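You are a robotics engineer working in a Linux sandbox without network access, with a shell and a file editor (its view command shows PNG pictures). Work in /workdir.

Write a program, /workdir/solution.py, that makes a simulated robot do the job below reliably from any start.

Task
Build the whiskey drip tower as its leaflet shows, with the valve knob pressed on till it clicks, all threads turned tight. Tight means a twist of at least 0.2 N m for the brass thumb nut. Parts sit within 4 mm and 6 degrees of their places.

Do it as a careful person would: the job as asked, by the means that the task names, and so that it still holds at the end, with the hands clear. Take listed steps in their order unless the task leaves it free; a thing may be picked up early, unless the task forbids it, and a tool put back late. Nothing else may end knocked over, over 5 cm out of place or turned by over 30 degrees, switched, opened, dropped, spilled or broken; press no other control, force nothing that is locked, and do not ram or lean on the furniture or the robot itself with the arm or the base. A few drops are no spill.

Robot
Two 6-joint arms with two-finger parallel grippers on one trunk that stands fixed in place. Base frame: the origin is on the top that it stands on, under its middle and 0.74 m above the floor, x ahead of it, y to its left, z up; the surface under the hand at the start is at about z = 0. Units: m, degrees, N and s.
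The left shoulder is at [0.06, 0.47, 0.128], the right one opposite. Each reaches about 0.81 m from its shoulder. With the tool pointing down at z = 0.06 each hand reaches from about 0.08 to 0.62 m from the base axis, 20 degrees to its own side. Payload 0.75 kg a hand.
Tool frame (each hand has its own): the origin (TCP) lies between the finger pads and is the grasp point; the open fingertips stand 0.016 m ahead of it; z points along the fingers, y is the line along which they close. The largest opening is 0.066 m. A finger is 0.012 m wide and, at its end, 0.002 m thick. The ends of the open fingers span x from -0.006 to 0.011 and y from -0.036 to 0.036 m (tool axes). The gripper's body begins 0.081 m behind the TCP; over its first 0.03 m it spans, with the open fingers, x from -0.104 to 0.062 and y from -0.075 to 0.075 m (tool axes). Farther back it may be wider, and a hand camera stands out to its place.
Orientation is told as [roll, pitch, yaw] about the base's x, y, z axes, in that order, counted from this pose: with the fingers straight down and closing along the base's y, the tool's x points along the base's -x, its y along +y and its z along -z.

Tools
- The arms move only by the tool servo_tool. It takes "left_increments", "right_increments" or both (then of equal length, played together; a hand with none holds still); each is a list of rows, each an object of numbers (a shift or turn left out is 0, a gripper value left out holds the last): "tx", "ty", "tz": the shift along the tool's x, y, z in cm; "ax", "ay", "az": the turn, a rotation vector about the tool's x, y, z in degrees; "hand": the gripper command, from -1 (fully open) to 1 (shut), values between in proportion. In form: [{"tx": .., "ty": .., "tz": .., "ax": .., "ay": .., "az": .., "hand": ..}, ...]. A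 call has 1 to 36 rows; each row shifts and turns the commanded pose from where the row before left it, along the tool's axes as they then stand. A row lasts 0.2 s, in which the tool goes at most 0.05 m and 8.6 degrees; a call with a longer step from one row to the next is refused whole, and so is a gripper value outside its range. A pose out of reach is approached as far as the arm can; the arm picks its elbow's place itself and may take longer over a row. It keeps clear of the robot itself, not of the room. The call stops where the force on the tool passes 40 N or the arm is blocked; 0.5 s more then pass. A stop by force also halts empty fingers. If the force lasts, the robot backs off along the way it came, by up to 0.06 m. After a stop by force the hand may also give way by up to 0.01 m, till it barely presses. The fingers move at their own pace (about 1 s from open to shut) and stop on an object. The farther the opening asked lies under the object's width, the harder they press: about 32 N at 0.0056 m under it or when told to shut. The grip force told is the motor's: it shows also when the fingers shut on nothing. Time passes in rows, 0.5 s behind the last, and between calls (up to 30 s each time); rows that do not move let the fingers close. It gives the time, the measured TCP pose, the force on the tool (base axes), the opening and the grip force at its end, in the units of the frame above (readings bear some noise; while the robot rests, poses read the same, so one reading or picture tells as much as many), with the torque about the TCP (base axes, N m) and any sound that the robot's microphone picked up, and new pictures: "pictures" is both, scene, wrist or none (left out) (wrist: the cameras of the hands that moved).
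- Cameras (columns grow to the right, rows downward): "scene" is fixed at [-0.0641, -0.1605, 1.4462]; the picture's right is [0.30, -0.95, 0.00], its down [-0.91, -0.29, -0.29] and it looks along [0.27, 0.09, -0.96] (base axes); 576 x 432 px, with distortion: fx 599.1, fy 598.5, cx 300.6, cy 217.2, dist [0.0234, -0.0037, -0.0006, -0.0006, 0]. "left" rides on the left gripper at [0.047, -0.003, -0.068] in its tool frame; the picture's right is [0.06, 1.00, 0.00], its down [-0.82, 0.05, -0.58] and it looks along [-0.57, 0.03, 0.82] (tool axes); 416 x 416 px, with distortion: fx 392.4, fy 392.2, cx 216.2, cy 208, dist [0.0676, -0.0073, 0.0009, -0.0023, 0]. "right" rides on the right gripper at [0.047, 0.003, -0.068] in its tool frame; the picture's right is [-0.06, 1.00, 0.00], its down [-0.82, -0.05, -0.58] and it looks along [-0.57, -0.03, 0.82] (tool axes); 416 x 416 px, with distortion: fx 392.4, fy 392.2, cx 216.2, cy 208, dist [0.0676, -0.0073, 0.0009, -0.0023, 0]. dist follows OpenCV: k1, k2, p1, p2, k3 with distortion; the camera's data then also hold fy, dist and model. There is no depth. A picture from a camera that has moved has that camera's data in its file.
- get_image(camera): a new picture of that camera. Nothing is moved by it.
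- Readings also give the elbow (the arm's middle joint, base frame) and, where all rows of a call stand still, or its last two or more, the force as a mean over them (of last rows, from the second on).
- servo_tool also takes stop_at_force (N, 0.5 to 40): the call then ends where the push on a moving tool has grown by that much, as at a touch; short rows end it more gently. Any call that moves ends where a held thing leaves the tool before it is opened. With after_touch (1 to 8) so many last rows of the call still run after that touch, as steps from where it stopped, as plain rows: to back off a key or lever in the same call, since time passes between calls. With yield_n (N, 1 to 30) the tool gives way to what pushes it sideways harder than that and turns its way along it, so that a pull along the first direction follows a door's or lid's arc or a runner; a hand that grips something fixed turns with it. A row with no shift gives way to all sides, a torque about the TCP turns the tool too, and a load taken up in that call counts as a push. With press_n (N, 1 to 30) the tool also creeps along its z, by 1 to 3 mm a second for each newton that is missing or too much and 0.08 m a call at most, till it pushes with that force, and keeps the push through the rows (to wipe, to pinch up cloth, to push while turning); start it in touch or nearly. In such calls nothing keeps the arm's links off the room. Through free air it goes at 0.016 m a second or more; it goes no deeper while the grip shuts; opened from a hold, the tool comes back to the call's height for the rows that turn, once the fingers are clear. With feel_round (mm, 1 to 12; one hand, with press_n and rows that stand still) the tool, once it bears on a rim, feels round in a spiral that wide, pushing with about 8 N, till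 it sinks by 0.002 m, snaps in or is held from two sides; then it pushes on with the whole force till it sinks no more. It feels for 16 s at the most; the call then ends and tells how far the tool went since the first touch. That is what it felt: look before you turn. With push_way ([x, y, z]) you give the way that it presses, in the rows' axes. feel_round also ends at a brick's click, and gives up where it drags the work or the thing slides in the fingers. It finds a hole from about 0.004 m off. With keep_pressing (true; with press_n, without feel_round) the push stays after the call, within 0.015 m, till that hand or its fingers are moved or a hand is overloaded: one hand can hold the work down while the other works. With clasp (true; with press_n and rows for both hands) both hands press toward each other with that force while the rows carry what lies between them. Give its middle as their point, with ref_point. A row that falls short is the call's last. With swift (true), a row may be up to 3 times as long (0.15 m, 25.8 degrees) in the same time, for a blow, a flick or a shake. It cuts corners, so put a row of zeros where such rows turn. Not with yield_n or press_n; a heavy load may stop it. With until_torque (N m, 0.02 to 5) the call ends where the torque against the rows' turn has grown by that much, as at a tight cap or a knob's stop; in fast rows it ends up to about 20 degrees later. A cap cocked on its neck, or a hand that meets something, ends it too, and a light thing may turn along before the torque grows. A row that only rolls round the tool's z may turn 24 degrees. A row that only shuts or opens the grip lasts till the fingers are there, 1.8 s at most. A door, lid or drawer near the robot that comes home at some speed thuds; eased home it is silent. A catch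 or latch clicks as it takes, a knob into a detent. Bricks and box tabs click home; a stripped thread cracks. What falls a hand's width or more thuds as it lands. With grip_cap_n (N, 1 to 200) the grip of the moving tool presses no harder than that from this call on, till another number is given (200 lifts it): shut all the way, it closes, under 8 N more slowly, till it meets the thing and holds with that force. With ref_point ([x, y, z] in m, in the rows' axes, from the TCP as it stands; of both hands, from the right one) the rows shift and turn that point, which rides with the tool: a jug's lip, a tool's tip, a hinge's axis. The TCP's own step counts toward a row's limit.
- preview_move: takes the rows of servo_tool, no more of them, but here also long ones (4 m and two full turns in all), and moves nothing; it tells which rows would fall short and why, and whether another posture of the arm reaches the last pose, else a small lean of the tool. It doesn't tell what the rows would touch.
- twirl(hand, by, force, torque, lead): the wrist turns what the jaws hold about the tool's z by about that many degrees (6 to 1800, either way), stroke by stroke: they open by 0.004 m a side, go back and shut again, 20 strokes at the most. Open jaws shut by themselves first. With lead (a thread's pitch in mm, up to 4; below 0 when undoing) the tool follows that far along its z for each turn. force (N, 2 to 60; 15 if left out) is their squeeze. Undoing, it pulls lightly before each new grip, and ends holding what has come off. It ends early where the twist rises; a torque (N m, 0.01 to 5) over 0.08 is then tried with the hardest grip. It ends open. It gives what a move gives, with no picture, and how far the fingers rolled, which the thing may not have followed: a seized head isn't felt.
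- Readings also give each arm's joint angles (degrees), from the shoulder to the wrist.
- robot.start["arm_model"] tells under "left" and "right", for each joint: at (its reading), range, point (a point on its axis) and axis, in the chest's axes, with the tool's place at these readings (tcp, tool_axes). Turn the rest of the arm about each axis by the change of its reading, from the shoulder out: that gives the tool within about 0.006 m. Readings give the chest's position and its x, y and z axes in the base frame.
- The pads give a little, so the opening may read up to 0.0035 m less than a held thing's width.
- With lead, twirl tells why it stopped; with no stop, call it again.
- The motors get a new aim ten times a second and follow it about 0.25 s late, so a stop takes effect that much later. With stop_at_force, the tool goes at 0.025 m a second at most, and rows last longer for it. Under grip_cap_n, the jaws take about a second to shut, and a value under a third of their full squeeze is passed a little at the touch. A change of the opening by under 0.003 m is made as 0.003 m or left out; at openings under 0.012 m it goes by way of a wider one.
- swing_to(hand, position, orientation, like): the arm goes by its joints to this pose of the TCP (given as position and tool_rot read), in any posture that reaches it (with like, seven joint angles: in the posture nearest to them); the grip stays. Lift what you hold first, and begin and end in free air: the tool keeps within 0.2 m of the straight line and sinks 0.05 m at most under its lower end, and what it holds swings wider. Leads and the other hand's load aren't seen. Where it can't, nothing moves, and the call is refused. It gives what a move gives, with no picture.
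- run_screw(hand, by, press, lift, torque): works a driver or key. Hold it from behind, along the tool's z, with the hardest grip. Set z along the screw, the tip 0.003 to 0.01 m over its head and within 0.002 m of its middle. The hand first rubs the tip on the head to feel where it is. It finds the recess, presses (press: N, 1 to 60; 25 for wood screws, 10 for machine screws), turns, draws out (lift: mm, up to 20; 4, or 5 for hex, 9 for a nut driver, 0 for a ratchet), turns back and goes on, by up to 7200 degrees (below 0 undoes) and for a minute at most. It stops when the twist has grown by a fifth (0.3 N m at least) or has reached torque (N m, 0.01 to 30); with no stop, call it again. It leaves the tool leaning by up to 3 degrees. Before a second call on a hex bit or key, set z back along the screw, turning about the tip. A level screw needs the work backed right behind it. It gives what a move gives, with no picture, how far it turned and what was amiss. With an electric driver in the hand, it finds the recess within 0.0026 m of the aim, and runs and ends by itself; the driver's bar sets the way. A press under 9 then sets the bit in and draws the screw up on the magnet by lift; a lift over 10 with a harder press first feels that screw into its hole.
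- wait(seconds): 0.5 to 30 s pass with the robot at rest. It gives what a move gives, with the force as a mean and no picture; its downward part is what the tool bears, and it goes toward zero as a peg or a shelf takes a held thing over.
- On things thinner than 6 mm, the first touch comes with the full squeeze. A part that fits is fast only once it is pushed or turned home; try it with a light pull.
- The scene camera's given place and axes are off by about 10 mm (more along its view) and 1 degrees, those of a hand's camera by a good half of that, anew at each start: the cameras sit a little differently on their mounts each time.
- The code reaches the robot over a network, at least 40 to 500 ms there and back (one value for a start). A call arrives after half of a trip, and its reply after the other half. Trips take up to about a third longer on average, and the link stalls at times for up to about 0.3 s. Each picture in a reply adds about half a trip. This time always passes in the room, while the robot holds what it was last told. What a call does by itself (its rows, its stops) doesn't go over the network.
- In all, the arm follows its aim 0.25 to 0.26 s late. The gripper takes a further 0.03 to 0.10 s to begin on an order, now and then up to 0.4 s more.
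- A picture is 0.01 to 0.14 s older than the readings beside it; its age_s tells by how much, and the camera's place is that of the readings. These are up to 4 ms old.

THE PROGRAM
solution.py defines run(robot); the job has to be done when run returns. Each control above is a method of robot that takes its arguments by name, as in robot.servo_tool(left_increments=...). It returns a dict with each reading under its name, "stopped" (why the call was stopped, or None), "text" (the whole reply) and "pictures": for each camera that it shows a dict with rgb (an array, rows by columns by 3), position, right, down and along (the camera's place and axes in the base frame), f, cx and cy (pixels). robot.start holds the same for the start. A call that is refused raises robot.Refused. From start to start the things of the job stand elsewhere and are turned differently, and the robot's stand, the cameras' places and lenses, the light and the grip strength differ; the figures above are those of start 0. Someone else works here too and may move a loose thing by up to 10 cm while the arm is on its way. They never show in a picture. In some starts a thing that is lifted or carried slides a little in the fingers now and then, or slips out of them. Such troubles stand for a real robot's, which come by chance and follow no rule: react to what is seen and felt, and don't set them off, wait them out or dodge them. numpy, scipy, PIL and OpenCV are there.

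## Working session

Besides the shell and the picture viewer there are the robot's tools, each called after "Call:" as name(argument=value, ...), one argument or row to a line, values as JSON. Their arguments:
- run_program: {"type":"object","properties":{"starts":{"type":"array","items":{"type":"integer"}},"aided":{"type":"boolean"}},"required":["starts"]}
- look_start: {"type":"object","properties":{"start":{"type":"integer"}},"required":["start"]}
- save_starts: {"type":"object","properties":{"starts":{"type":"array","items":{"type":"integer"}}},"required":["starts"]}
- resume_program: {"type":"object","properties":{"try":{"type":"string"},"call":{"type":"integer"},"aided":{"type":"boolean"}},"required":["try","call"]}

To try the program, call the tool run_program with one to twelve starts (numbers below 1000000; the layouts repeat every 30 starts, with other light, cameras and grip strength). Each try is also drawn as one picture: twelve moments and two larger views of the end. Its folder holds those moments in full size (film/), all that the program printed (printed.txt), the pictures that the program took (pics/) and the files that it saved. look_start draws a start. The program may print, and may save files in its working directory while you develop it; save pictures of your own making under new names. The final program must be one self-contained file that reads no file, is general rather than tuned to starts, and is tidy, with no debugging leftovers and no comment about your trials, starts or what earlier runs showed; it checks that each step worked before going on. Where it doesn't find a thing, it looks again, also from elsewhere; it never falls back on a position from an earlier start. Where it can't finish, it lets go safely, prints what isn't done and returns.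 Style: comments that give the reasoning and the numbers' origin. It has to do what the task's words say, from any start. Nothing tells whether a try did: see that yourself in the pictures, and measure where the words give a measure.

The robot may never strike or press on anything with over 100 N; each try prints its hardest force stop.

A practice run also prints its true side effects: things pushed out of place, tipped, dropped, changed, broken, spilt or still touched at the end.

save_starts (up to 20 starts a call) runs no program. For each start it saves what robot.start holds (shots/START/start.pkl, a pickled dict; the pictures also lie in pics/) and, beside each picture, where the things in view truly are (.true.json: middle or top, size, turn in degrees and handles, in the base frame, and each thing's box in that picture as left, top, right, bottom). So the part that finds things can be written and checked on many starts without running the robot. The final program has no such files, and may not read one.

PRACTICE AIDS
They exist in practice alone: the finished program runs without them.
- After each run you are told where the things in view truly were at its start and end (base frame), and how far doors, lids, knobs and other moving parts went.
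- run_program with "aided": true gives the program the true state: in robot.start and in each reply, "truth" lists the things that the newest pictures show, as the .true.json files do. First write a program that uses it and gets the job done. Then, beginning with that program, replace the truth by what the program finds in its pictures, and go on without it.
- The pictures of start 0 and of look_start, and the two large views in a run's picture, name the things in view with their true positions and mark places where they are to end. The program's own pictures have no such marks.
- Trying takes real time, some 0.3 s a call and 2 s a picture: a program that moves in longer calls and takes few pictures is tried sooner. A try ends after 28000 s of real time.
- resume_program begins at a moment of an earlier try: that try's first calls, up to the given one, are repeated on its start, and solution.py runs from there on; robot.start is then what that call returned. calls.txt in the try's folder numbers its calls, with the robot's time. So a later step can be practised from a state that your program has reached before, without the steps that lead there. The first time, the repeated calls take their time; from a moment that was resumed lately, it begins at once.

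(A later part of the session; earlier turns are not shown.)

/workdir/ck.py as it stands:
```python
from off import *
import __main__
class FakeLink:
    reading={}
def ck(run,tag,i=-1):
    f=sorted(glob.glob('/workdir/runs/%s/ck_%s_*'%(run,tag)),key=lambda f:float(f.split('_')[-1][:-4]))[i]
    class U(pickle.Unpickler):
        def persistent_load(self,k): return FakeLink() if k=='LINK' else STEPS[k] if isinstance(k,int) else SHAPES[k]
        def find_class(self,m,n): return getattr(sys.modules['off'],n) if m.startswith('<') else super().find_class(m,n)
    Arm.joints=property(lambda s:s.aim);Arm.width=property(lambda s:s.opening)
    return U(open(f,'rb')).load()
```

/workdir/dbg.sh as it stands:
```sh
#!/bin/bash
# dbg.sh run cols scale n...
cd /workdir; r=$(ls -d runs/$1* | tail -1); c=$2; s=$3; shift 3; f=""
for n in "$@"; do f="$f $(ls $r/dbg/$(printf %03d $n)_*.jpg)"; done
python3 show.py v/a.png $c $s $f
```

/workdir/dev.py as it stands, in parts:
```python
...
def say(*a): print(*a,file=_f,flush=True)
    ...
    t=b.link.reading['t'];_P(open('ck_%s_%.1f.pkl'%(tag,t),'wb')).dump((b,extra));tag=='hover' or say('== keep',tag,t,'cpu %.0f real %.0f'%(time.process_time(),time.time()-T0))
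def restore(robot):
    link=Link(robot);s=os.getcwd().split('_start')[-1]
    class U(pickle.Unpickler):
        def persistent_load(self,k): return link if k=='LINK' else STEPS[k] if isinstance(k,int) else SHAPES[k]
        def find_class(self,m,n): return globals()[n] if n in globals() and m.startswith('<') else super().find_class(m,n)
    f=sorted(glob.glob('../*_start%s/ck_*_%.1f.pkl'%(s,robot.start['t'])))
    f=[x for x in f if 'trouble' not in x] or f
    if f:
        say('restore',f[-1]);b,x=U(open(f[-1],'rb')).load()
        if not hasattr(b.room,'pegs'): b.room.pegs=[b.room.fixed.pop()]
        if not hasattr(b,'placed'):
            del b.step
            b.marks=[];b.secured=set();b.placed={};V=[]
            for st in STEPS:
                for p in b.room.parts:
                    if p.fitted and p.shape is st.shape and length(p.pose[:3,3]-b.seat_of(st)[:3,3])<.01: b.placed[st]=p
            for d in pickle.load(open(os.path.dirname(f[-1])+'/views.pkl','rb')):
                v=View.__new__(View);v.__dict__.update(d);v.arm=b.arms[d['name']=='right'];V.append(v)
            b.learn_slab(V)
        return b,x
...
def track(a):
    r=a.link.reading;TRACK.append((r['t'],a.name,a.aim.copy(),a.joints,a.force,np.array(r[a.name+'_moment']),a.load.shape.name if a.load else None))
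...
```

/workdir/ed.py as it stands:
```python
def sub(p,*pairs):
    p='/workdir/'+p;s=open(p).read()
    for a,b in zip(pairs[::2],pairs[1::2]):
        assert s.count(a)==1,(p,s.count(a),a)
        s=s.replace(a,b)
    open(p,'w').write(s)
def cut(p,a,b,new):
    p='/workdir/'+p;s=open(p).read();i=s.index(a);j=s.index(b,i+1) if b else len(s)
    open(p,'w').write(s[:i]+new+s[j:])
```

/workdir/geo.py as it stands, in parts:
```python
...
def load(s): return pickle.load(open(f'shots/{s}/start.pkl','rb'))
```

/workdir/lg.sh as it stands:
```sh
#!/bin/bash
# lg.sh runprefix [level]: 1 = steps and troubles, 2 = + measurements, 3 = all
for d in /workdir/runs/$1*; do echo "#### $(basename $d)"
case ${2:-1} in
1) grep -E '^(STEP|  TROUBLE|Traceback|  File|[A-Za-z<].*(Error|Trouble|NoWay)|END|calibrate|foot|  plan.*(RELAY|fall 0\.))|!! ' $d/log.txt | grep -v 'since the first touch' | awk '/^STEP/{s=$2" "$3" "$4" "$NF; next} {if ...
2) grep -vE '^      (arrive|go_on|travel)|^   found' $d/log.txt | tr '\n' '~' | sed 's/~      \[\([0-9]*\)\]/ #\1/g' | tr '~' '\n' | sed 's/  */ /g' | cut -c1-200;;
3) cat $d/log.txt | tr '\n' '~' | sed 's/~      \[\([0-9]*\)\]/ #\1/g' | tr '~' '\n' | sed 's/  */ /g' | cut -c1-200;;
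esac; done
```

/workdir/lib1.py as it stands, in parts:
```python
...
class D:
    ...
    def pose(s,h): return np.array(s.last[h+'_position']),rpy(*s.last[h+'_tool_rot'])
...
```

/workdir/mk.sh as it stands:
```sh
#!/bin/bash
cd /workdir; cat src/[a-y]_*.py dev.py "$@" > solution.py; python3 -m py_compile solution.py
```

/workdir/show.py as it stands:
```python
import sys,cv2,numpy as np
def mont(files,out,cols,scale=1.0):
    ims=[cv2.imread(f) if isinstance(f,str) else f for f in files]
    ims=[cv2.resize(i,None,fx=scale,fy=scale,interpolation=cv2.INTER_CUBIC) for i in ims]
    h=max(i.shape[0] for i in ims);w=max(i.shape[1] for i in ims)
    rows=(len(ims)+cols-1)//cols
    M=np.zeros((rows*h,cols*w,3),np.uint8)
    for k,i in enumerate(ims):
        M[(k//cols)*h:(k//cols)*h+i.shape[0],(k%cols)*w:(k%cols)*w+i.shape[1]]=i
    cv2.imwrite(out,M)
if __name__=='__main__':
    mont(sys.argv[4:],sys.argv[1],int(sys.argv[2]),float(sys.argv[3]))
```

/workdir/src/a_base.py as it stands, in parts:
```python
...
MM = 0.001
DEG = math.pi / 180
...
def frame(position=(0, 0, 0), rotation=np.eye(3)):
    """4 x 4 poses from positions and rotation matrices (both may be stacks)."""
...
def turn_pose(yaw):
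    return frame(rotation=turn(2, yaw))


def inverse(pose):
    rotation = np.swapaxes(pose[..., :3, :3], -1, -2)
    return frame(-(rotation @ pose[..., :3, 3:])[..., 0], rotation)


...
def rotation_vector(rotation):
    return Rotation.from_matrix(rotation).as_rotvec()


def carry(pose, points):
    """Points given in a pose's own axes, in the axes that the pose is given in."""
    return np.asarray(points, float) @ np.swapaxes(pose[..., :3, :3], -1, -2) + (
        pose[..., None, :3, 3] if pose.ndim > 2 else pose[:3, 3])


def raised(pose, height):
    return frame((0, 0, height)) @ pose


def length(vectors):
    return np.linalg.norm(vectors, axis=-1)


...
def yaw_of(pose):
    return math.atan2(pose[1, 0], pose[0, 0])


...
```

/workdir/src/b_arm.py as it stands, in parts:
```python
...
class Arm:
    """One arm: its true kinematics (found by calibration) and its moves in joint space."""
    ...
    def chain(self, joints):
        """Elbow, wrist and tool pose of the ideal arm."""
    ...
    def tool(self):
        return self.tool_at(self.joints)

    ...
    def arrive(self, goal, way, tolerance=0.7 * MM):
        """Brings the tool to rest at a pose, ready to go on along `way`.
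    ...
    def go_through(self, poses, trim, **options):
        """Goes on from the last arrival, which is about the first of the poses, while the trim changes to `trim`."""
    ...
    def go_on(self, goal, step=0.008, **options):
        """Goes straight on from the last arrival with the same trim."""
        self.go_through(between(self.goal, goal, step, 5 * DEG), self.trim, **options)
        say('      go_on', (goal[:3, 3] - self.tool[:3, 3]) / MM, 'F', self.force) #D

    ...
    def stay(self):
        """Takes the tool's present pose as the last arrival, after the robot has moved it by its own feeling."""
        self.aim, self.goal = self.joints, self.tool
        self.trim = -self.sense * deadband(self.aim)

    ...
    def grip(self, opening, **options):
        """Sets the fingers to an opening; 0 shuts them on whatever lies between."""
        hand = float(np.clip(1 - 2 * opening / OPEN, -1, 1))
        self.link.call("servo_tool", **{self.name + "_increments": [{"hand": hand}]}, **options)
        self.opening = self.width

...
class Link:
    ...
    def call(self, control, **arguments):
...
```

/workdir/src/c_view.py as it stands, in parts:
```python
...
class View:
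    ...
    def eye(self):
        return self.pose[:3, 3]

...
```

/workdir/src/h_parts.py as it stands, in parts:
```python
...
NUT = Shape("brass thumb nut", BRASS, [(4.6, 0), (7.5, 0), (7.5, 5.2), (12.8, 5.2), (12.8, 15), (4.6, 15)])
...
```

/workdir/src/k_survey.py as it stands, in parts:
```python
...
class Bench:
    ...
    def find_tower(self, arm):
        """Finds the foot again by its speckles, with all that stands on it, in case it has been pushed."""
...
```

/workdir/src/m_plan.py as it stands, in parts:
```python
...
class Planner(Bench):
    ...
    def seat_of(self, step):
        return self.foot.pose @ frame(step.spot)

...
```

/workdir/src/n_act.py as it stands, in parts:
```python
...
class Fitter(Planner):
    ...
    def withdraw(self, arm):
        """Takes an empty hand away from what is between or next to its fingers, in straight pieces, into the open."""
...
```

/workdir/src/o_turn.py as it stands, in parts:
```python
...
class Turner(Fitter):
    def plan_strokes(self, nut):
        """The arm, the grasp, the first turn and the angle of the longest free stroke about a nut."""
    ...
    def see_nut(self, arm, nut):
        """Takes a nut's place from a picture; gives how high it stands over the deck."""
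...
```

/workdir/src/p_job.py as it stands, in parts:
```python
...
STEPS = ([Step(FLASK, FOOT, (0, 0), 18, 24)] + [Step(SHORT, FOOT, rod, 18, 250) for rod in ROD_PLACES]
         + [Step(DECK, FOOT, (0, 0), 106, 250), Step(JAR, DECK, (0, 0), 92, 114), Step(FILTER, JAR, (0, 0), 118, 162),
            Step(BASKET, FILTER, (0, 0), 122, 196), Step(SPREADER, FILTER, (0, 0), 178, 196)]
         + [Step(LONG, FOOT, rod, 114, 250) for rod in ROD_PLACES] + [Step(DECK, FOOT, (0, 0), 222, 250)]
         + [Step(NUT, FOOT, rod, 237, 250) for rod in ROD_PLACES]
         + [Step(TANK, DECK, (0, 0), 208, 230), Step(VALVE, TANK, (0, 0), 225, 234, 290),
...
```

```bash
cd /workdir && ./lg.sh 032 3 | cut -c1-230 | awk '/STEP 13/{f=1} f||NR<4' | grep -v '^$' | head -150
```

```text
#### 032_start6
restore ../021_start6/ck_done10_1317.5.pkl
['right_tool_rot', 'right_wrist_force', 'right_moment', 'right_grip_width', 'right_grip_force', 'right_joint angles', 'right_elbow', "left joints allow a turn about the tool's z of", 'chest position',
STEP 13 brass thumb nut t=1511
 plan left lean 44 w 25.6 cost 0.3 fall 0 from [251.46 344.12 8.04] 
 refit [-1.54 0.06 -0.27] z 7.8 tilt 1.3 score 0.79 0.77 #12
 refit [-0.16 1.4 -0.87] z 6.9 tilt 1.3 score 0.76 0.64 #13
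 arrive [-0.26 -1.67 0.73]
 arrive [0.17 0.32 0.64]
 arrive [-0.45 -0.32 -0.08]
 go_on [-0.59 1.68 -2.15] F [-1.8 -1.6 9.7]
 gripped 24.2 32.9 [ 1.47 -0. 0.15]
 in hand [-0.2 0.34 -0.43] [0.21 0. 0.2 ] score 0.61 0.61 #14
 arrive [-2.29 3.2 6.33]
 arrive [-0.51 0.11 0.23]
 measure: load-entry [ 1.11 -0.41 11.25] tilt [-0.26 1. ] seat moved [-0.63 -0.27 0.33] scores 0.75 0.56 [-81, 40, 120] #15
 arrive [-0.38 0.46 -0.5 ]
 go_on [ 0.38 0.14 -3.1 ] F [ 5.7 -5.1 2.5]
 press [ 0.33 0.49 -7.32] F [ 6.5 -4.7 4.9]
 lowered to -0.1
 inspect [ 0.5 1.02 -0.04] tilt 0.1 score 0.73 #16
 strokes left -44 span 90
 nut [-0.32 0.18 -0.23] z 236.8 gap 7.0 0.67 0.74 #17
 arrive [0.98 4.47 1.61]
 arrive [-0.07 0.18 -2.58]
 arrive [0.81 0.97 1.18]
 arrive [-0.19 0.63 -1.18]
 go_on [-0.55 -0.59 -0.84] F [-0.5 -0.1 1.6]
 dry [-2.05 -2.16 2.24]
 dry [1.35 0.77 1.68]
 dry [ 0.13 -1.07 0.5 ]
 dry [ 0.38 -0.29 0.05]
 nut [-0.77 -0.16 0.81] z 237.6 gap 7.8 0.74 0.61 #18
 stroke [-0.38 -0.45 0.85] [-0.95 -1.21 0.49] w 24.8 [-0.11, -0.06, -0.13] [-0.04, -0.23, 0.07] [-4.8 7.6 0.2] [-5.6 4.7 -0.3]
 nut [-0. 0.53 -0.6 ] z 237.0 gap 7.4 0.70 0.64 #19
 stroke [0.84 0.43 0.12] [-0.96 -1.81 -0.12] w 24.8 [-0.06, -0.02, -0.08] [0.06, -0.22, 0.13] [-4.6 9.4 -0.4] [-6.8 5.5 0.6]
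 nut [-0.35 -0.03 -0.24] z 236.7 gap 7.2 0.70 0.61 #20
 stroke [-0.58 0.16 -0.53] [-1.3 -0.84 -0.61] w 24.8 [0.03, 0.05, 0.01] [-0.04, -0.1, 0.13] [-0.1 1.6 -0.4] [-6.9 4. 0.2]
 nut [ 0.23 0.01 -0.2 ] z 236.5 gap 6.7 0.69 0.62 #21
 stroke [0.74 0.43 0.07] [-0.87 -1.24 -0.49] w 24.8 [-0.21, -0.05, -0.09] [-0.05, -0.27, 0.12] [-4.5 8.3 0.5] [-5.3 5.2 -0.5]
 nut [-0.02 0.08 -0.38] z 236.2 gap 6.5 0.69 0.63 #22
 stroke [-0.27 0.25 -0.53] [-1.17 -0.42 -0.81] w 24.8 [-0.01, 0.08, -0.01] [0.04, -0.24, 0.07] [-1. 0.7 2.3] [-6.4 4. -2.6]
 nut [-0.24 0.13 -0.3 ] z 235.9 gap 6.3 0.74 0.65 #23
 stroke [-1.04 -0.09 -0.8 ] [-1.4 -0.52 -0.99] w 24.8 [0.08, 0.15, 0.04] [-0.12, -0.27, 0.12] [ 0.8 -2.1 5.4] [-2.3 2.8 -2.7]
 nut [ 0.31 0.1 -0.27] z 235.6 gap 6.1 0.72 0.60 #24
 stroke [ 0.71 -0.3 0.08] [-1.03 -1.95 0.09] w 24.8 [0.01, 0.07, 0.02] [0.03, -0.24, 0.08] [-2.1 3.6 -1. ] [-7.2 5.3 -2.4]
 nut [-0.07 0.19 -0.39] z 235.2 gap 5.4 0.77 0.62 #25
 stroke [ 0.18 0.29 -1.16] [-1.21 -1.04 -0.99] w 24.8 [0.0, -0.04, -0.02] [-0.03, -0.21, 0.1] [-1.7 0.9 2.9] [-4.9 3.6 -2.2]
 nut [ 0.21 0.3 -0.05] z 235.2 gap 5.5 0.73 0.62 #26
 stroke [ 0.04 -0.29 0.23] [-1.16 -1.78 0.12] w 24.8 [0.06, 0.1, 0.05] [0.05, -0.22, 0.11] [-0.6 2.4 -0.5] [-6.3 5. -1.8]
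 nut [-0.07 -0.09 -0.69] z 234.5 gap 4.9 0.75 0.57 #27
 stroke [-0.22 -0.54 -0.36] [-1.18 -1.25 -0.64] w 24.8 [0.05, 0.0, -0.03] [0.05, -0.26, 0.12] [-3. 4.8 -0.5] [-6.2 5.6 -0.1]
 nut [0.32 0.15 0.02] z 234.5 gap 4.8 0.76 0.56 #28
 stroke [1.36 1.09 0.42] [-1.06 -2.02 0.2 ] w 24.8 [0.04, 0.03, 0.03] [0.12, -0.17, 0.13] [-0.8 1.7 -0.7] [-6.9 7.4 -2.1]
 nut [ 0.01 -0.25 -0.57] z 233.9 gap 4.6 0.76 0.57 #29
 stroke [-0.39 -0.29 -1.1 ] [-0.91 -1.55 -0.95] w 24.8 [0.0, 0.0, -0.02] [0.03, -0.18, 0.14] [-3.2 5. -0.2] [-4.5 2.9 -0.6]
 nut [-0.06 0.07 -0.33] z 233.6 gap 4.4 0.73 0.57 #30
 stroke [ 0.33 -0.1 -0.61] [-0.95 -1.59 -0.73] w 24.9 [-0.14, -0.09, -0.1] [0.08, -0.2, 0.1] [-4.3 7.3 -0.8] [-6.2 5.8 -0.1]
 nut [ 0.02 0.15 -0. ] z 233.6 gap 4.0 0.69 0.58 #31
 stroke [-0.42 -0.11 -0.24] [-1.07 -0.85 -0.24] w 24.8 [-0.1, -0.07, -0.06] [-0.09, -0.26, 0.13] [-4.7 6.7 -0.5] [-2.8 1.2 -0.1]
 nut [-0.19 -0.05 -0.5 ] z 233.1 gap 3.8 0.70 0.53 #32
 stroke [ 0.36 -0.47 -0.41] [-1.17 -2.2 -0.79] w 24.9 [-0.12, -0.03, -0.1] [0.01, -0.2, 0.13] [-2.8 6.2 0.5] [-5.5 4.6 0. ]
 nut [ 0.09 0.44 -0.44] z 232.6 gap 3.4 0.72 0.56 #33
 stroke [ 0.32 0.17 -0.05] [-1.04 -0.96 -0.62] w 24.8 [-0.17, -0.01, -0.1] [-0.09, -0.26, 0.09] [-3.6 5.3 -0.7] [-4.6 3.9 -0.2]
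 nut [ 0.41 -0.18 -0.18] z 232.5 gap 3.0 0.72 0.60 #34
 stroke [-0.05 -0.82 -0.64] [-0.83 -1.24 -0.91] w 24.8 [0.0, -0.02, -0.05] [0.02, -0.24, 0.1] [-2.3 2.6 0.5] [-4.8 3.6 -0.9]
 nut [-0.05 0.13 -0.39] z 232.1 gap 2.6 0.73 0.49 #35
 stroke [ 0.12 -0.07 -0.02] [-0.85 -1.03 -0.39] w 24.8 [0.0, 0.02, -0.01] [-0.01, -0.22, 0.12] [-5.4 7.4 0.2] [-5.1 2.8 -0.8]
 nut [-0.04 0.06 -0.3 ] z 231.8 gap 2.4 0.72 0.51 #36
 stroke [-0.25 -0.08 0.21] [-0.86 -0.16 -0.29] w 24.8 [-0.15, -0.09, -0.09] [0.05, -0.23, 0.14] [-3.9 7.4 0.1] [-5.2 3.8 -1.5]
 nut [ 0.14 -0.14 -0.22] z 231.6 gap 1.9 0.73 0.58 #37
 stroke [ 0.06 0.4 -0.07] [-0.81 -0.41 -0.06] w 24.8 [-0.15, -0.04, -0.08] [-0.05, -0.23, 0.1] [-4.4 8.7 -0.2] [-7.1 5.4 0.2]
 nut [-0.11 0.03 -0.56] z 231.0 gap 1.7 0.71 0.59 #38
 stroke [-0.88 -0.01 -0.68] [-0.98 -0.16 -0.95] w 24.8 [-0.15, 0.0, -0.11] [-0.03, -0.2, 0.05] [-3.7 6.7 0.1] [-7.4 5.9 1.4]
 nut [ 0.33 0.8 -1.34] z 229.7 gap 1.3 0.73 0.56 #39
 stroke [-0.03 0.46 -1.47] [-0.56 0.18 -1.78] w 24.6 [-0.16, 0.03, -0.08] [0.05, -0.08, 0.08] [-1.5 4.4 -0.3] [-5.4 4.9 -0.6]
 nut [ 0.13 -0.66 0.62] z 230.3 gap 0.5 0.70 0.55 #40
 stroke [-0.22 -0.02 0.68] [-0.24 -0.2 0.23] w 24.4 [0.01, 0.01, -0.08] [0.05, -0.1, 0.13] [-1.7 4.4 0.5] [-5.6 3.8 -0.4]
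 nut [-0.16 -0.11 -0.24] z 230.0 gap 0.8 0.69 0.51 #41
 stroke [-0.2 0.5 0.77] [-0.83 -0.42 0.36] w 24.8 [0.1, 0.06, 0.09] [0.07, -0.21, 0.08] [-1.7 1.9 0.1] [-7.4 7.5 -0.6]
 nut [-0.15 0.26 -0.12] z 229.9 gap 0.5 0.73 0.56 #42
 stroke [-0.52 0.7 -0.88] [-0.69 -0.45 -1.26] w 24.8 [-0.05, 0.04, -0.02] [-0.03, -0.15, 0.22] [-2.6 5.9 -0.4] [-5.3 5. 0.3]
 nut [-0.23 -0.26 0.09] z 230.0 gap 0.6 0.72 0.60 #43
 !! t=1949 stopped in row 3 (left hand): the torque grew by the amount asked; the commanded pose is now the measured one stopped in row 3 (left hand): the torque grew by the amount asked; the commande
 stop after -1.0 [-0.07, -0.04, 0.0] [-0.14, -0.01, -0.14] [-3.1 5. 1. ] [-1.7 4.3 -2.1]
 opened -0.4 [-0.12, 0.0, -0.09] [-0.86 1.62 1.92]
 turned 2191 gap 0.6
 strokes left -44 span 97
 nut [ 0.02 -0.12 -0.01] z 230.0 gap 0.6 0.78 0.78 #44
 arrive [1.14 2.17 7.77]
 arrive [-0.34 -0.19 0.77]
 go_on [-0.28 -0.94 0.8 ] F [-1.9 2.3 0.3]
 dry [-2.33 -2.19 0.07]
 dry [0.37 0.09 0.1 ]
 dry [-0.22 -1.13 -0.24]
 dry [ 1.06 -0.49 0.09]
 nut [-0.09 0.24 -0.03] z 230.0 gap 0.8 0.74 0.57 #45
 stroke [ 0.97 -0.25 0.05] [-5.61 -8.96 -2.04] w 21.5 [0.03, 0.15, 0.04] [0.08, -0.09, 0.1] [-0.1 -1. 0.9] [-10.5 11.7 0.3]
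 nut [4.67 0.35 0.73] z 230.7 gap 0.2 0.64 0.16 #46
 arrive [-0.74 0.37 -2.3 ]
 arrive [ 0.9 0.34 -1.24]
 !! t=2025 stopped in row 20 (left hand): the held thing left the tool; the commanded pose is now the measured one stopped in row 20 (left hand): the held thing left the tool; the commanded pose is no
 stop after -40.8 [0.14, -0.01, 0.11] [0.06, 0.1, -0.02] [-2.7 4.3 0.3] [ 1.3 -1.2 0.4]
 opened -40.7 [0.07, 0.09, 0.01] [0.52 5.07 2.17]
 turned 116 gap 0.2
 strokes left -44 span 90
 nut [0.49 1.09 2.4 ] z 233.1 gap 0.5 0.32 0.30 #47
 TROUBLE the nut does not show on its rod
== keep trouble 2037.8 cpu 10 real 1372
STEP 13 brass thumb nut t=2038
 strokes left -44 span 90
 nut [0.56 0.47 2.47] z 233.2 gap 2.8 0.38 0.23 #48
 TROUBLE the nut does not show on its rod
== keep trouble 2049.6 cpu 10 real 1381
STEP 13 brass thumb nut t=2050
 strokes left -44 span 90
 nut [0.49 0.77 2.49] z 233.2 gap 4.8 0.35 0.19 #49
 TROUBLE the nut does not show on its rod
== keep trouble 2061.9 cpu 11 real 1390
Traceback (most recent call last):
 File "solution.py", line 2348, in run
 try: run1(robot)
 
^^^^^^^
 File "solution.py", line 2368, in run1
 b.build()
 
^^
 File "solution.py", line 2281, in build
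 self.attempt(step)
 
^^^^^^
 File "solution.py", line 2240, in attempt
 self.tighten(self.placed[step])
 
^^^^^^^^^^^^^^^^^^^
 File "solution.py", line 2147, in tighten
 turned, gap = self.run_nut(nut)
 
^^^^^
 File "solution.py", line 2096, in run_nut
 self.see_nut(arm, nut)
 
^^^^^^^^^^
 File "solution.py", line 2079, in see_nut
 raise Trouble("the nut does not show on its rod")
<run_path>.Trouble: the nut does not show on its rod
END t=2062 real 1390
```

```bash
cd /workdir && ./dbg.sh 032 4 0.6 42 43 45 46; grep -n "" runs/032_start6/calls.txt | sed -n '835,882p' | cut -c1-150; ls runs/032_start6/ck*
```

```text
835:835 1927.8 s servo_tool
836:836 1940.2 s servo_tool
837:837 1941.5 s servo_tool
838:838 1945.4 s servo_tool
839:839 1945.9 s get_image
840:840 1947.5 s servo_tool
841:841 1948.9 s servo_tool
842:842 1950.2 s servo_tool
843:843 1952.3 s servo_tool
844:844 1956.7 s servo_tool
845:845 1957.9 s servo_tool
846:846 1962.1 s servo_tool
847:847 1962.5 s get_image
848:848 1964.3 s servo_tool
849:849 1966.8 s servo_tool
850:850 1969.5 s servo_tool
851:851 1971.3 s servo_tool
852:852 1975.4 s servo_tool
853:853 1979.5 s servo_tool
854:854 1983.7 s servo_tool
855:855 1987.9 s servo_tool
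856:856 1988.3 s get_image
857:857 1989.9 s servo_tool
858:858 2001.6 s servo_tool
859:859 2003.0 s servo_tool
860:860 2007.1 s servo_tool
861:861 2007.4 s get_image
862:862 2009.3 s servo_tool
863:863 2011.8 s servo_tool
864:864 2014.4 s servo_tool
865:865 2015.6 s servo_tool
866:866 2024.8 s servo_tool
867:867 2026.3 s servo_tool
868:868 2028.3 s servo_tool
869:869 2032.4 s servo_tool
870:870 2033.5 s servo_tool
871:871 2037.8 s servo_tool
872:872 2038.2 s get_image
873:873 2040.3 s wait
874:874 2044.4 s servo_tool
875:875 2045.5 s servo_tool
876:876 2049.6 s servo_tool
877:877 2049.9 s get_image
878:878 2052.0 s wait
879:879 2056.6 s servo_tool
880:880 2057.8 s servo_tool
881:881 2061.9 s servo_tool
882:882 2062.2 s get_image
runs/032_start6/ck_done11_1427.4.pkl
runs/032_start6/ck_done12_1511.1.pkl
runs/032_start6/ck_trouble_2037.8.pkl
runs/032_start6/ck_trouble_2049.6.pkl
runs/032_start6/ck_trouble_2061.9.pkl
```

View /workdir/v/a.png

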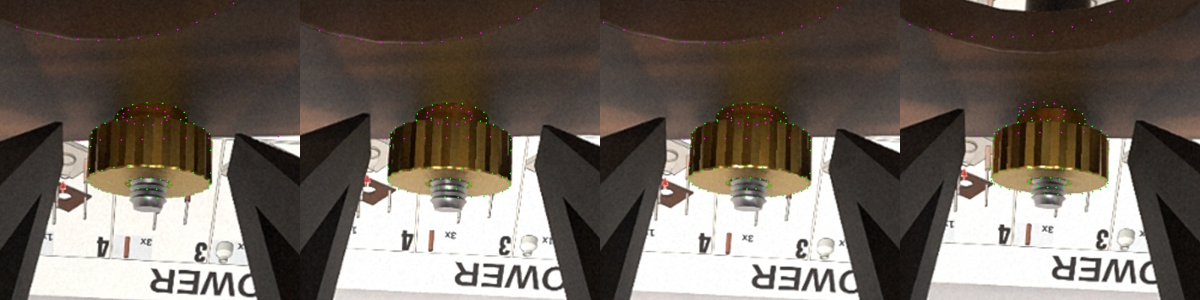

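```bash
cd /workdir && python3 - <<'EOF'
from ed import *
sub('dev.py',"def restore(robot):","def restore(robot,file=None):","    f=[x for x in f if 'trouble' not in x] or f\n","    f=[file] if file else [x for x in f if 'trouble' not in x] or f\n")
EOF
cat > e15.py <<'EOF'
def setup(robot):
    b,x=restore(robot,'../032_start6/ck_done12_1511.1.pkl')
    st=STEPS[13];nut=min((p for p in b.room.parts if p.shape is NUT),key=lambda p:length(p.pose[:3,3]-(.25,.344,0)))
    nut.pose=raised(b.seat_of(st),-7*MM);nut.fitted=True;b.placed[st]=nut
    for a in b.arms: a.stay();a.opening=a.width
    return b,nut
def run1(robot):
    b,nut=setup(robot);say(robot.start['text'] if 'text' in robot.start else list(robot.start))
    arm,grasp,first,span=b.plan_strokes(nut)
    T=lambda a: nut.pose@first@turn_pose(-a)@grasp.tool
    b.link.call('wait',seconds=.5)
    for rep in range(3):
        b.see_nut(arm,nut)
        arm.arrive(T(0)@frame((0,0,-.014)),T(0)[:3,2]);arm.go_on(T(0));arm.grip(0);t0=arm.tool
        for a in np.arange(0,(90,45,45)[rep]*DEG,3*DEG):
            arm.go_through(T(np.array([a,a+1.5*DEG,a+3*DEG])),arm.trim)
            e=(carry(arm.tool,(0,0,.011))-carry(arm.goal,(0,0,.011)))/MM
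            say('cmd %.0f got %.1f'%(a/DEG+3,-yaw_of(arm.tool@inverse(t0))/DEG),b.link.reading[arm.name+'_moment'],arm.force,e,'w %.1f'%(arm.width/MM),(arm.aim-arm.joints)/DEG)
            if length(e)>5: break
        arm.grip(grasp.opening);b.see_nut(arm,nut)
        arm.go_through(T(np.linspace(a,0,16)),arm.trim)
    b.withdraw(arm);b.find_tower(arm)
EOF
./mk.sh e15.py; sed -n '828,836p' runs/032_start6/calls.txt
```

```text
828 1910.4 s servo_tool
829 1910.9 s get_image
830 1912.5 s servo_tool
831 1920.7 s servo_tool
832 1922.0 s servo_tool
833 1925.9 s servo_tool
834 1926.2 s get_image
835 1927.8 s servo_tool
836 1940.2 s servo_tool
```

Call:
resume_program(
  try="032_start6",
  call=833,
)

```text
start 6: the program ran to its end; ended at 2084 s after 100 calls; force stops 0; side effects: none; picture: runs/033_start6/film.png
truly, at the start (base frame, m): tower foot middle [0.411, 0.016, 0.125], turned -77.0 degrees; catch flask middle [0.2, 0.033, 0.034], turned 88.0 degrees; short copper spacer middle [0.269, 0.194, 0.052], turned -90.0 degrees; long black spacer middle [0.319, 0.219, 0.062], turned -90.0 degrees; short copper spacer middle [0.269, 0.244, 0.052], turned -90.0 degrees; long black spacer middle [0.319, 0.269, 0.062], turned -90.0 degrees; short copper spacer middle [0.269, 0.294, 0.052], turned -90.0 degrees; long black spacer middle [0.319, 0.319, 0.062], turned -90.0 degrees; walnut tower deck middle [0.451, 0.386, 0.024], turned -90.0 degrees; walnut tower deck middle [0.451, 0.234, 0.024], turned -90.0 degrees; clear spice jar middle [0.297, -0.439, 0.035], turned -88.0 degrees; stem filter middle [0.553, -0.272, 0.045], turned -108.0 degrees; spice basket middle [0.259, -0.065, 0.028], turned 50.0 degrees; drip spreader middle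 [0.286, -0.309, 0.016], turned -42.0 degrees; amber whiskey tank middle [0.502, -0.335, 0.037], turned -155.0 degrees; valve rod middle [0.49, -0.27, 0.057], turned -90.0 degrees
truly, at the end (base frame, m): tower foot middle [0.412, 0.017, 0.125], turned -77.0 degrees; catch flask middle [0.407, 0.016, 0.052], turned 21.0 degrees; short copper spacer middle [0.461, 0.029, 0.062], turned -178.0 degrees; long black spacer middle [0.461, 0.029, 0.168], turned 175.0 degrees; short copper spacer middle [0.357, 0.061, 0.062], turned -108.0 degrees; long black spacer middle [0.356, 0.061, 0.168], turned 134.0 degrees; short copper spacer middle [0.381, -0.047, 0.062], turned -148.0 degrees; long black spacer middle [0.381, -0.046, 0.168], turned 171.0 degrees; walnut tower deck middle [0.414, 0.018, 0.11], turned -77.0 degrees; walnut tower deck middle [0.414, 0.019, 0.226], turned -77.0 degrees; clear spice jar middle [0.407, 0.018, 0.127], turned 72.0 degrees; stem filter middle [0.407, 0.018, 0.157], turned -143.0 degrees; spice basket middle [0.407, 0.017, 0.15], turned 124.0 degrees; drip spreader middle [0.407, 0.017, 0.186], turned 25.0 degrees; amber whiskey tank middle [0.502, -0.335, 0.037], turned -155.0 degrees; valve rod middle [0.49, -0.27, 0.057], turned -90.0 degrees
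```

```bash
cd /workdir && ./lg.sh 033 3 | cut -c1-200
```

```text
#### 033_start6
restore ../032_start6/ck_done12_1511.1.pkl
t: 1925.9
left_position: [0.4547, 0.0365, 0.2452]
left_tool_rot: [-2.6, -40.1, 3.5]
left_wrist_force: [-4.2, 6.9, -3.8]
left_moment: [-0.09, 0.01, -0.09]
left_grip_width: 0.0367
left_grip_force: 0.1
left_joint angles: [58.4, 32.6, 0.0, 48.0, -33.9, 77.7, 61.8]
left_elbow: [0.1709, 0.29, 0.3491]
right_position: [0.321, -0.4098, 0.3305]
right_tool_rot: [4.1, -9.3, 2.3]
right_wrist_force: [2.4, 0.8, 1.7]
right_moment: [0.08, -0.07, 0.02]
right_grip_width: 0.066
right_grip_force: 0.1
right_joint angles: [11.1, -20.6, 0.0, 91.7, 2.6, 99.2, 9.0]
right_elbow: [0.011, -0.48, 0.43]
left joints allow a turn about the tool's z of: [230.0, -110.0]
chest position: [0.0, 0.0, 0.128]
chest axes: [[1.0, 0.0, 0.0], [0.0, 1.0, 0.0], [0.0, 0.0, 1.0]]
 nut [-0.28 1.76 0.16] z 230.2 gap 0.6 0.73 0.56 #1
 arrive [-1.55 2.01 6.95]
 arrive [-0.67 -0.75 0.76]
 arrive [0.17 1.18 2.34]
 arrive [-0.15 -0.79 -2.73]
 go_on [-0.81 -1.24 -2.06] F [ 0.2 -1.2 1.7]
cmd 3 got 2.3 [0.09, 0.14, 0.09] [ 5.5 -8.8 2.7] [ 0.16 0.15 -1.31] w 24.4 [-0.22 -1.32 0.63 0.32 -0.58 -0.68]
cmd 6 got 5.3 [0.06, 0.1, 0.09] [ 5.4 -9. 0.9] [ 0.17 0.1 -1.46] w 24.4 [-0.21 -1.39 0.8 0.25 -0.73 -0.59]
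cmd 9 got 8.2 [0.04, 0.0, 0.11] [ 5.7 -8.4 1. ] [ 0.26 0.18 -1.44] w 24.4 [-0.18 -1.43 0.92 0.15 -0.85 -0.56]
cmd 12 got 11.2 [0.08, 0.06, 0.06] [ 5.7 -8.6 0.7] [ 0.31 0.36 -1.33] w 24.4 [-0.15 -1.33 0.81 0.09 -0.76 -0.58]
cmd 15 got 14.5 [0.12, -0.04, 0.14] [ 7. -8.9 0.5] [ 0.32 0.46 -1.38] w 24.4 [-0.08 -1.22 0.65 -0.08 -0.58 -0.33]
cmd 18 got 17.2 [0.13, 0.11, 0.09] [ 6.4 -9.4 1.1] [ 0.21 0.17 -1.42] w 24.4 [-0.23 -1.21 0.52 0.41 -0.5 -0.86]
cmd 21 got 20.2 [0.15, 0.06, 0.12] [ 5.2 -9. 0. ] [ 0.3 0.19 -1.49] w 24.4 [-0.24 -1.27 0.63 0.43 -0.61 -0.89]
cmd 24 got 23.3 [0.14, 0.04, 0.1] [ 5.7 -8. 0.1] [ 0.27 0.6 -1.2 ] w 24.4 [-0.2 -1.13 0.47 0.38 -0.5 -0.72]
cmd 27 got 26.3 [0.13, 0.02, 0.17] [ 7.2 -7.9 1. ] [ 0.34 0.68 -1.24] w 24.3 [-0.17 -1.15 0.55 0.31 -0.59 -0.62]
cmd 30 got 29.2 [0.09, -0.01, 0.13] [ 6.6 -9.3 0.5] [ 0.29 0.57 -1.46] w 24.3 [-0.24 -1.18 0.55 0.54 -0.62 -0.95]
cmd 33 got 32.3 [0.1, -0.04, 0.14] [ 6.6 -9.3 0.6] [ 0.32 0.66 -1.44] w 24.3 [-0.21 -1.08 0.35 0.5 -0.37 -0.9 ]
cmd 36 got 35.3 [0.18, 0.0, 0.18] [ 6.3 -8.9 0.7] [ 0.36 0.74 -1.3 ] w 24.3 [-0.14 -1.1 0.48 0.25 -0.5 -0.68]
cmd 39 got 38.3 [0.25, 0.02, 0.2] [ 6.8 -9.1 0.3] [ 0.31 0.66 -1.38] w 24.3 [-0.13 -1.16 0.62 0.15 -0.67 -0.7 ]
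cmd 42 got 41.0 [0.15, -0.03, 0.18] [ 6.9 -8.8 0.4] [-0.01 0.63 -1.26] w 24.2 [-0.2 -1.24 0.87 0.3 -1.07 -1.12]
cmd 45 got 44.0 [0.19, -0.03, 0.23] [ 6.9 -7.3 0.9] [ 0.19 1. -1.31] w 24.2 [-0.15 -1.06 0.47 0.34 -0.59 -1.13]
cmd 48 got 46.8 [0.07, -0.06, 0.25] [ 6.6 -6.2 -0.3] [ 0.12 1.14 -1.38] w 24.2 [-0.2 -0.99 0.33 0.55 -0.44 -1.5 ]
cmd 51 got 49.9 [0.06, -0.16, 0.3] [-4.2 3.6 -3.9] [ 0.04 1.13 -1.26] w 24.3 [-0.16 0.54 -0.29 0.4 -0.18 -1.38]
cmd 54 got 52.7 [0.07, -0.18, 0.37] [-4.8 2.9 -3.6] [-0.26 1.59 -1.41] w 24.3 [-0.14 0.68 -0.56 0.36 -0.01 -1.53]
cmd 57 got 55.8 [0.04, -0.22, 0.4] [-3.8 1.3 -3.6] [-0.36 1.79 -1.22] w 24.4 [-0.08 0.67 -0.46 0.19 -0.21 -1.42]
cmd 60 got 58.8 [0.06, -0.24, 0.4] [-4.5 2.9 -4.3] [-0.56 1.78 -1.29] w 24.4 [-0.1 0.64 -0.39 0.27 -0.34 -1.47]
cmd 63 got 61.5 [0.02, -0.17, 0.39] [-6.7 4.3 -2.5] [-0.37 2.21 -1.16] w 24.5 [-0.13 0.88 -0.82 0.41 0.19 -1.74]
cmd 66 got 64.7 [0.01, -0.19, 0.34] [-3.9 1.1 -4.2] [-0.32 2.16 -0.92] w 24.8 [-0.08 0.89 -0.85 0.21 0.22 -1.4 ]
cmd 69 got 67.9 [0.01, -0.13, 0.29] [-6.4 4.2 -4. ] [-0.26 2.35 -0.92] w 24.8 [ 0. 0.74 -0.51 0.14 -0.26 -1.25]
cmd 72 got 71.1 [0.03, -0.14, 0.24] [-6.1 3.6 -4.1] [-0.11 2.7 -1.05] w 24.8 [ 0.08 0.73 -0.51 0.03 -0.34 -0.94]
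cmd 75 got 74.2 [0.01, -0.07, 0.19] [-4. 2.4 -3.9] [ 0.27 2.23 -0.99] w 24.8 [ 0.02 0.66 -0.38 0.21 -0.28 -0.86]
cmd 78 got 77.4 [0.01, -0.17, 0.14] [-5.3 3.4 -4.3] [ 0.25 2.97 -0.82] w 24.5 [ 0.06 0.81 -0.58 0.23 -0.21 -0.44]
cmd 81 got 80.5 [0.0, -0.12, 0.11] [-7.6 5.9 -3.8] [ 0.41 3.2 -0.84] w 24.3 [ 0.11 0.75 -0.46 0.2 -0.37 -0.41]
cmd 84 got 83.2 [0.03, -0.15, 0.27] [-6.4 2.4 -4.3] [ 0.32 3.16 -0.83] w 24.2 [ 0.19 0.8 -0.66 -0.14 -0.25 -0.69]
cmd 87 got 85.6 [0.04, -0.14, 0.32] [-7.3 4.5 -3.8] [ 0.37 2.88 -0.79] w 24.2 [ 0.06 0.97 -0.88 0.18 0.11 -1.31]
cmd 90 got 88.9 [0.05, -0.2, 0.44] [-8. 5.4 -3.6] [ 0.72 3.14 -0.92] w 24.3 [ 0.18 0.75 -0.53 0. -0.29 -1.2 ]
 nut [ 0.65 0.97 -0.08] z 230.1 gap 0.6 0.71 0.57 #2
 nut [-0.7 -0.91 -0.18] z 229.9 gap 0.6 0.71 0.59 #3
 arrive [-0.79 0.16 -1.02]
 arrive [-1.57 -0.85 1.65]
 arrive [0.45 0.31 3.61]
 arrive [-0.64 0.38 -4.01]
 go_on [ 0.09 -0.89 0.81] F [-3.4 5.1 -2.1]
cmd 3 got 2.3 [0.26, 0.1, 0.39] [ 5.9 -9.3 2.1] [ 0.3 0.33 -0.35] w 24.6 [-0. -0.89 0.1 -0.25 -0.17 -1.14]
cmd 6 got 4.9 [0.14, 0.06, 0.38] [ 5.5 -9.9 1.4] [ 0.13 0.37 -0.3 ] w 24.8 [-0.05 -1.2 0.74 -0.3 -0.83 -1.27]
cmd 9 got 7.9 [0.19, 0.04, 0.35] [ 5.4 -10.1 0.7] [ 0.11 0.17 -0.37] w 24.8 [-0.06 -1.35 1.05 -0.37 -1.11 -1.08]
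cmd 12 got 11.2 [0.08, 0.02, 0.28] [ 5.8 -8.8 1.4] [-0.17 0.39 -0.21] w 24.8 [-0.17 -0.87 0.03 0.2 -0.27 -1.35]
cmd 15 got 14.5 [0.14, 0.05, 0.21] [ 5.3 -9.1 1.1] [-0.57 0.51 -0.15] w 24.8 [-0.03 -0.69 -0.11 -0.36 -0.09 -0.83]
cmd 18 got 17.5 [0.17, 0.09, 0.22] [ 6.3 -8.5 0.4] [-0.13 0.36 -0.15] w 24.8 [-0.11 -1.04 0.51 -0.15 -0.72 -0.6 ]
cmd 21 got 20.7 [0.17, 0.08, 0.17] [ 5.2 -7.7 0.9] [-0.55 0.84 -0.21] w 24.4 [-0.12 -0.88 0.25 -0.09 -0.63 -0.38]
cmd 24 got 23.5 [0.15, 0.08, 0.23] [ 4.4 -5.9 -0.4] [-0.08 0.47 -0.19] w 24.3 [-0.14 -1. 0.43 0.01 -0.69 -0.68]
cmd 27 got 26.6 [0.05, 0.19, 0.11] [ 5.9 -8.4 1.2] [ 0.02 0.44 -0.16] w 24.3 [ 0.01 -0.79 0.05 -0.36 -0.13 -0.58]
cmd 30 got 28.9 [0.26, 0.06, 0.44] [ 3.7 -6.1 0.4] [ 0.32 0.5 -0.19] w 24.3 [-0.06 -0.99 0.42 -0.13 -0.59 -1.39]
cmd 33 got 31.8 [0.16, 0.1, 0.39] [ 4.2 -5.9 0.6] [ 0.05 0.7 -0.14] w 24.5 [-0.08 -0.85 0.17 -0.02 -0.39 -1.7 ]
cmd 36 got 34.9 [0.17, 0.09, 0.29] [ 2.5 -5.6 0.4] [-0.21 0.88 0.08] w 24.8 [-0.01 -0.82 0.23 -0.37 -0.52 -1.34]
cmd 39 got 37.7 [0.16, 0.05, 0.3] [ 5. -7.4 -0.1] [-0.15 0.92 0.2 ] w 24.8 [-0.2 -0.75 0.03 0.48 -0.32 -1.97]
cmd 42 got 41.2 [0.17, 0.04, 0.23] [ 5.7 -6.6 0.9] [0.26 0.65 0.03] w 24.8 [-0.04 -0.86 0.21 -0.13 -0.37 -1.02]
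cmd 45 got 44.2 [0.12, 0.02, 0.2] [ 3.4 -5.3 0.1] [0. 1.08 0.26] w 24.8 [-0.06 -0.73 0.04 -0. -0.3 -1.16]
 nut [0.13 0.73 0.18] z 230.1 gap 1.0 0.73 0.76 #4
 nut [-0.44 -0.89 -0.27] z 229.8 gap 0.9 0.74 0.54 #5
 arrive [-0.39 -0.33 -1.14]
 arrive [-0.37 0.35 4.43]
 arrive [-1. -0.83 -5.15]
 arrive [0.81 1.23 3.35]
 go_on [ 0.07 -0.93 1.79] F [-3.2 4.7 -1. ]
cmd 3 got 2.2 [0.26, 0.08, 0.41] [ 4. -7.4 1.6] [-0.37 0.32 -1.47] w 24.3 [ 0.04 -1. 0.9 -0.41 -0.76 -0.84]
cmd 6 got 4.9 [0.22, 0.1, 0.47] [ 4.1 -9.1 0.8] [-0.35 0.25 -1.44] w 24.6 [-0.04 -1.05 0.95 -0.19 -0.85 -1.16]
cmd 9 got 8.0 [0.15, 0.04, 0.39] [ 4. -7.4 2. ] [ 0.33 0.43 -1.57] w 24.8 [ 0.11 -1.07 1.07 -0.53 -0.84 -0.87]
cmd 12 got 11.2 [0.17, 0.04, 0.34] [ 5.5 -8.1 0.9] [ 0.48 0.39 -1.59] w 24.8 [ 0.06 -1.04 0.95 -0.28 -0.75 -0.8 ]
cmd 15 got 14.1 [0.13, 0.07, 0.32] [ 4.4 -8.5 2.2] [ 0.99 0.1 -1.53] w 24.8 [ 0.12 -1.09 1.06 -0.4 -0.69 -0.83]
cmd 18 got 17.4 [0.08, 0.03, 0.25] [ 4.9 -7.2 1.9] [ 0.88 0.13 -1.47] w 24.8 [ 0.13 -0.98 0.89 -0.43 -0.54 -0.53]
cmd 21 got 20.2 [0.11, 0.01, 0.17] [ 4. -6.8 0.2] [ 0.58 0.54 -1.43] w 24.8 [ 0.1 -0.92 0.83 -0.35 -0.66 -0.77]
cmd 24 got 23.8 [0.1, 0.04, 0.1] [ 3.3 -5.2 1.7] [ 0.42 0.81 -1.54] w 24.5 [ 0.16 -0.7 0.44 -0.43 -0.29 -0.22]
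cmd 27 got 26.5 [0.16, 0.03, 0.23] [ 5.4 -7.8 0.7] [ 0.68 0.67 -1.55] w 24.4 [ 0.14 -0.76 0.52 -0.33 -0.32 -0.55]
cmd 30 got 29.5 [0.16, -0.01, 0.25] [ 4.9 -6.4 0.3] [ 0.64 0.71 -1.56] w 24.2 [ 0.19 -0.82 0.71 -0.57 -0.54 -0.48]
cmd 33 got 31.7 [0.21, 0.01, 0.36] [ 4.4 -7.3 0.8] [ 0.4 0.69 -1.48] w 24.3 [-0.04 -0.75 0.49 0.28 -0.42 -1.85]
cmd 36 got 35.1 [0.28, 0.04, 0.42] [ 3.3 -5.3 1.5] [ 0.12 0.96 -1.29] w 24.5 [ 0.11 -0.65 0.44 -0.29 -0.4 -1.23]
cmd 39 got 38.2 [0.25, 0.04, 0.32] [ 4.9 -7. 0.4] [ 0.06 1.26 -1.45] w 24.6 [ 0.14 -0.61 0.37 -0.37 -0.4 -1.02]
cmd 42 got 41.2 [0.17, 0.01, 0.32] [ 5. -5.8 0.2] [ 0.17 1.01 -1.26] w 24.8 [ 0.11 -0.53 0.17 -0.2 -0.05 -1.08]
cmd 45 got 44.4 [0.16, 0.04, 0.19] [ 5.2 -6.2 0.5] [ 0.3 1.14 -1.36] w 24.8 [ 0.14 -0.51 0.12 -0.27 0.01 -0.81]
 nut [0.49 0.69 0.05] z 229.9 gap 0.9 0.73 0.69 #6
 tower [0.35 1.06 0. ] yaw 0.44 1728
END t=2084 real 1484
```

```bash
cd /workdir && for d in runs/0*; do [ -f $d/log.txt ] && echo $d $(grep -h 'gripped' $d/log.txt | awk '{print $3}' | sort -n | awk '{a[NR]=$1} END{if(NR)print a[1],a[NR]}'); done | awk 'NF>1' | awk -F'start' '!s[$2+0]++'; python3 - <<'EOF'
from ck import *
T=pickle.load(open('runs/033_start6/track.pkl','rb'))+pickle.load(open('runs/032_start6/track.pkl','rb'))
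a=Arm.__new__(Arm);a.side=-1.;a.shoulder=np.array([.06,.47,.128])
def jac(q):
    T=a.chain(q)[2];D=a.chain(q+1e-5*np.eye(6))[2]
    return np.c_[D[:,:3,3]-T[:3,3],rotation_vector(D[:,:3,:3]@T[:3,:3].T)]/1e-5
T=[t for t in T if t[1]=='left']
tau=np.array([-jac(t[3])@np.r_[t[4],t[5]] for t in T]);lag=np.array([t[2]-t[3] for t in T])
print(tau[:33].round(2))
import matplotlib;matplotlib.use('Agg');import matplotlib.pyplot as P
f,ax=P.subplots(2,3,figsize=(15,8))
for j,x in enumerate(ax.flat): x.plot(lag[70:,j]/DEG,tau[70:,j],'.');x.plot(lag[:70,j]/DEG,tau[:70,j],'r.');x.grid();x.set_title('j%d'%(j+1))
P.savefig('v/a.png',dpi=70)
EOF
```

```text
runs/016_start7 32.9 33.2
runs/021_start17 32.7 33.6
runs/021_start22 31.6 32.5
runs/021_start6 32.4 33.3
[[ 0.12 -0.47 -0.   -0.07  0.33 -0.01]
 [-0.43  0.04 -0.14 -0.08 -0.14  0.02]
 [ 0.37  0.75  0.79  0.35  0.34 -0.02]
 [-0.37  0.77  0.96  0.19  0.56  0.01]
 [-0.26  0.8   0.42  0.12 -0.01  0.05]
 [-0.29  0.75  0.65  0.16  0.21 -0.  ]
 [-1.01  0.21  2.03  0.08  1.92 -0.02]
 [-1.13 -0.8   1.48 -0.12  1.85 -0.04]
 [-0.75 -0.63  1.61  0.06  1.81 -0.06]
 [-0.88 -0.89  1.5  -0.02  1.76 -0.  ]
 [-0.37 -1.1   1.62  0.21  1.83 -0.02]
 [-0.88 -0.86  1.82  0.    1.84 -0.01]
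 [-1.21 -1.37  1.27 -0.15  1.56 -0.01]
 [-0.62 -1.23  1.29  0.01  1.45 -0.  ]
 [ 0.13 -0.79  1.82  0.24  1.6  -0.06]
 [-0.73 -1.12  1.79 -0.01  1.75 -0.04]
 [-0.72 -1.05  1.86 -0.    1.75 -0.03]
 [-0.66 -1.03  1.75 -0.01  1.58 -0.04]
 [-0.5  -1.39  1.59  0.02  1.51 -0.03]
 [-0.36 -1.2   1.71  0.01  1.61 -0.05]
 [ 0.28 -0.81  1.75  0.16  1.48 -0.07]
 [ 0.6  -1.28  1.18  0.16  1.29 -0.12]
 [-0.06 -1.53 -2.43  0.18 -1.23 -0.1 ]
 [-0.53 -1.34 -2.27  0.11 -1.16 -0.14]
 [-0.7  -1.51 -1.95  0.09 -0.83 -0.14]
 [-0.37 -1.7  -2.45  0.3  -1.1  -0.12]
 [-0.75 -0.35 -2.05  0.11 -1.31 -0.16]
 [-0.88 -1.83 -2.15  0.18 -0.87 -0.11]
 [-0.76 -1.26 -2.6   0.28 -1.47 -0.11]
 [-0.92 -1.38 -2.52  0.31 -1.41 -0.07]
 [-0.55 -1.61 -2.13  0.33 -1.03 -0.08]
 [-0.75 -1.54 -2.38  0.45 -1.29  0.02]
 [-0.75 -0.85 -2.55  0.46 -1.83  0.01]]Traceback (most recent call last):
  File "<stdin>", line 10, in <module>
ModuleNotFoundError: No module named 'matplotlib'
```

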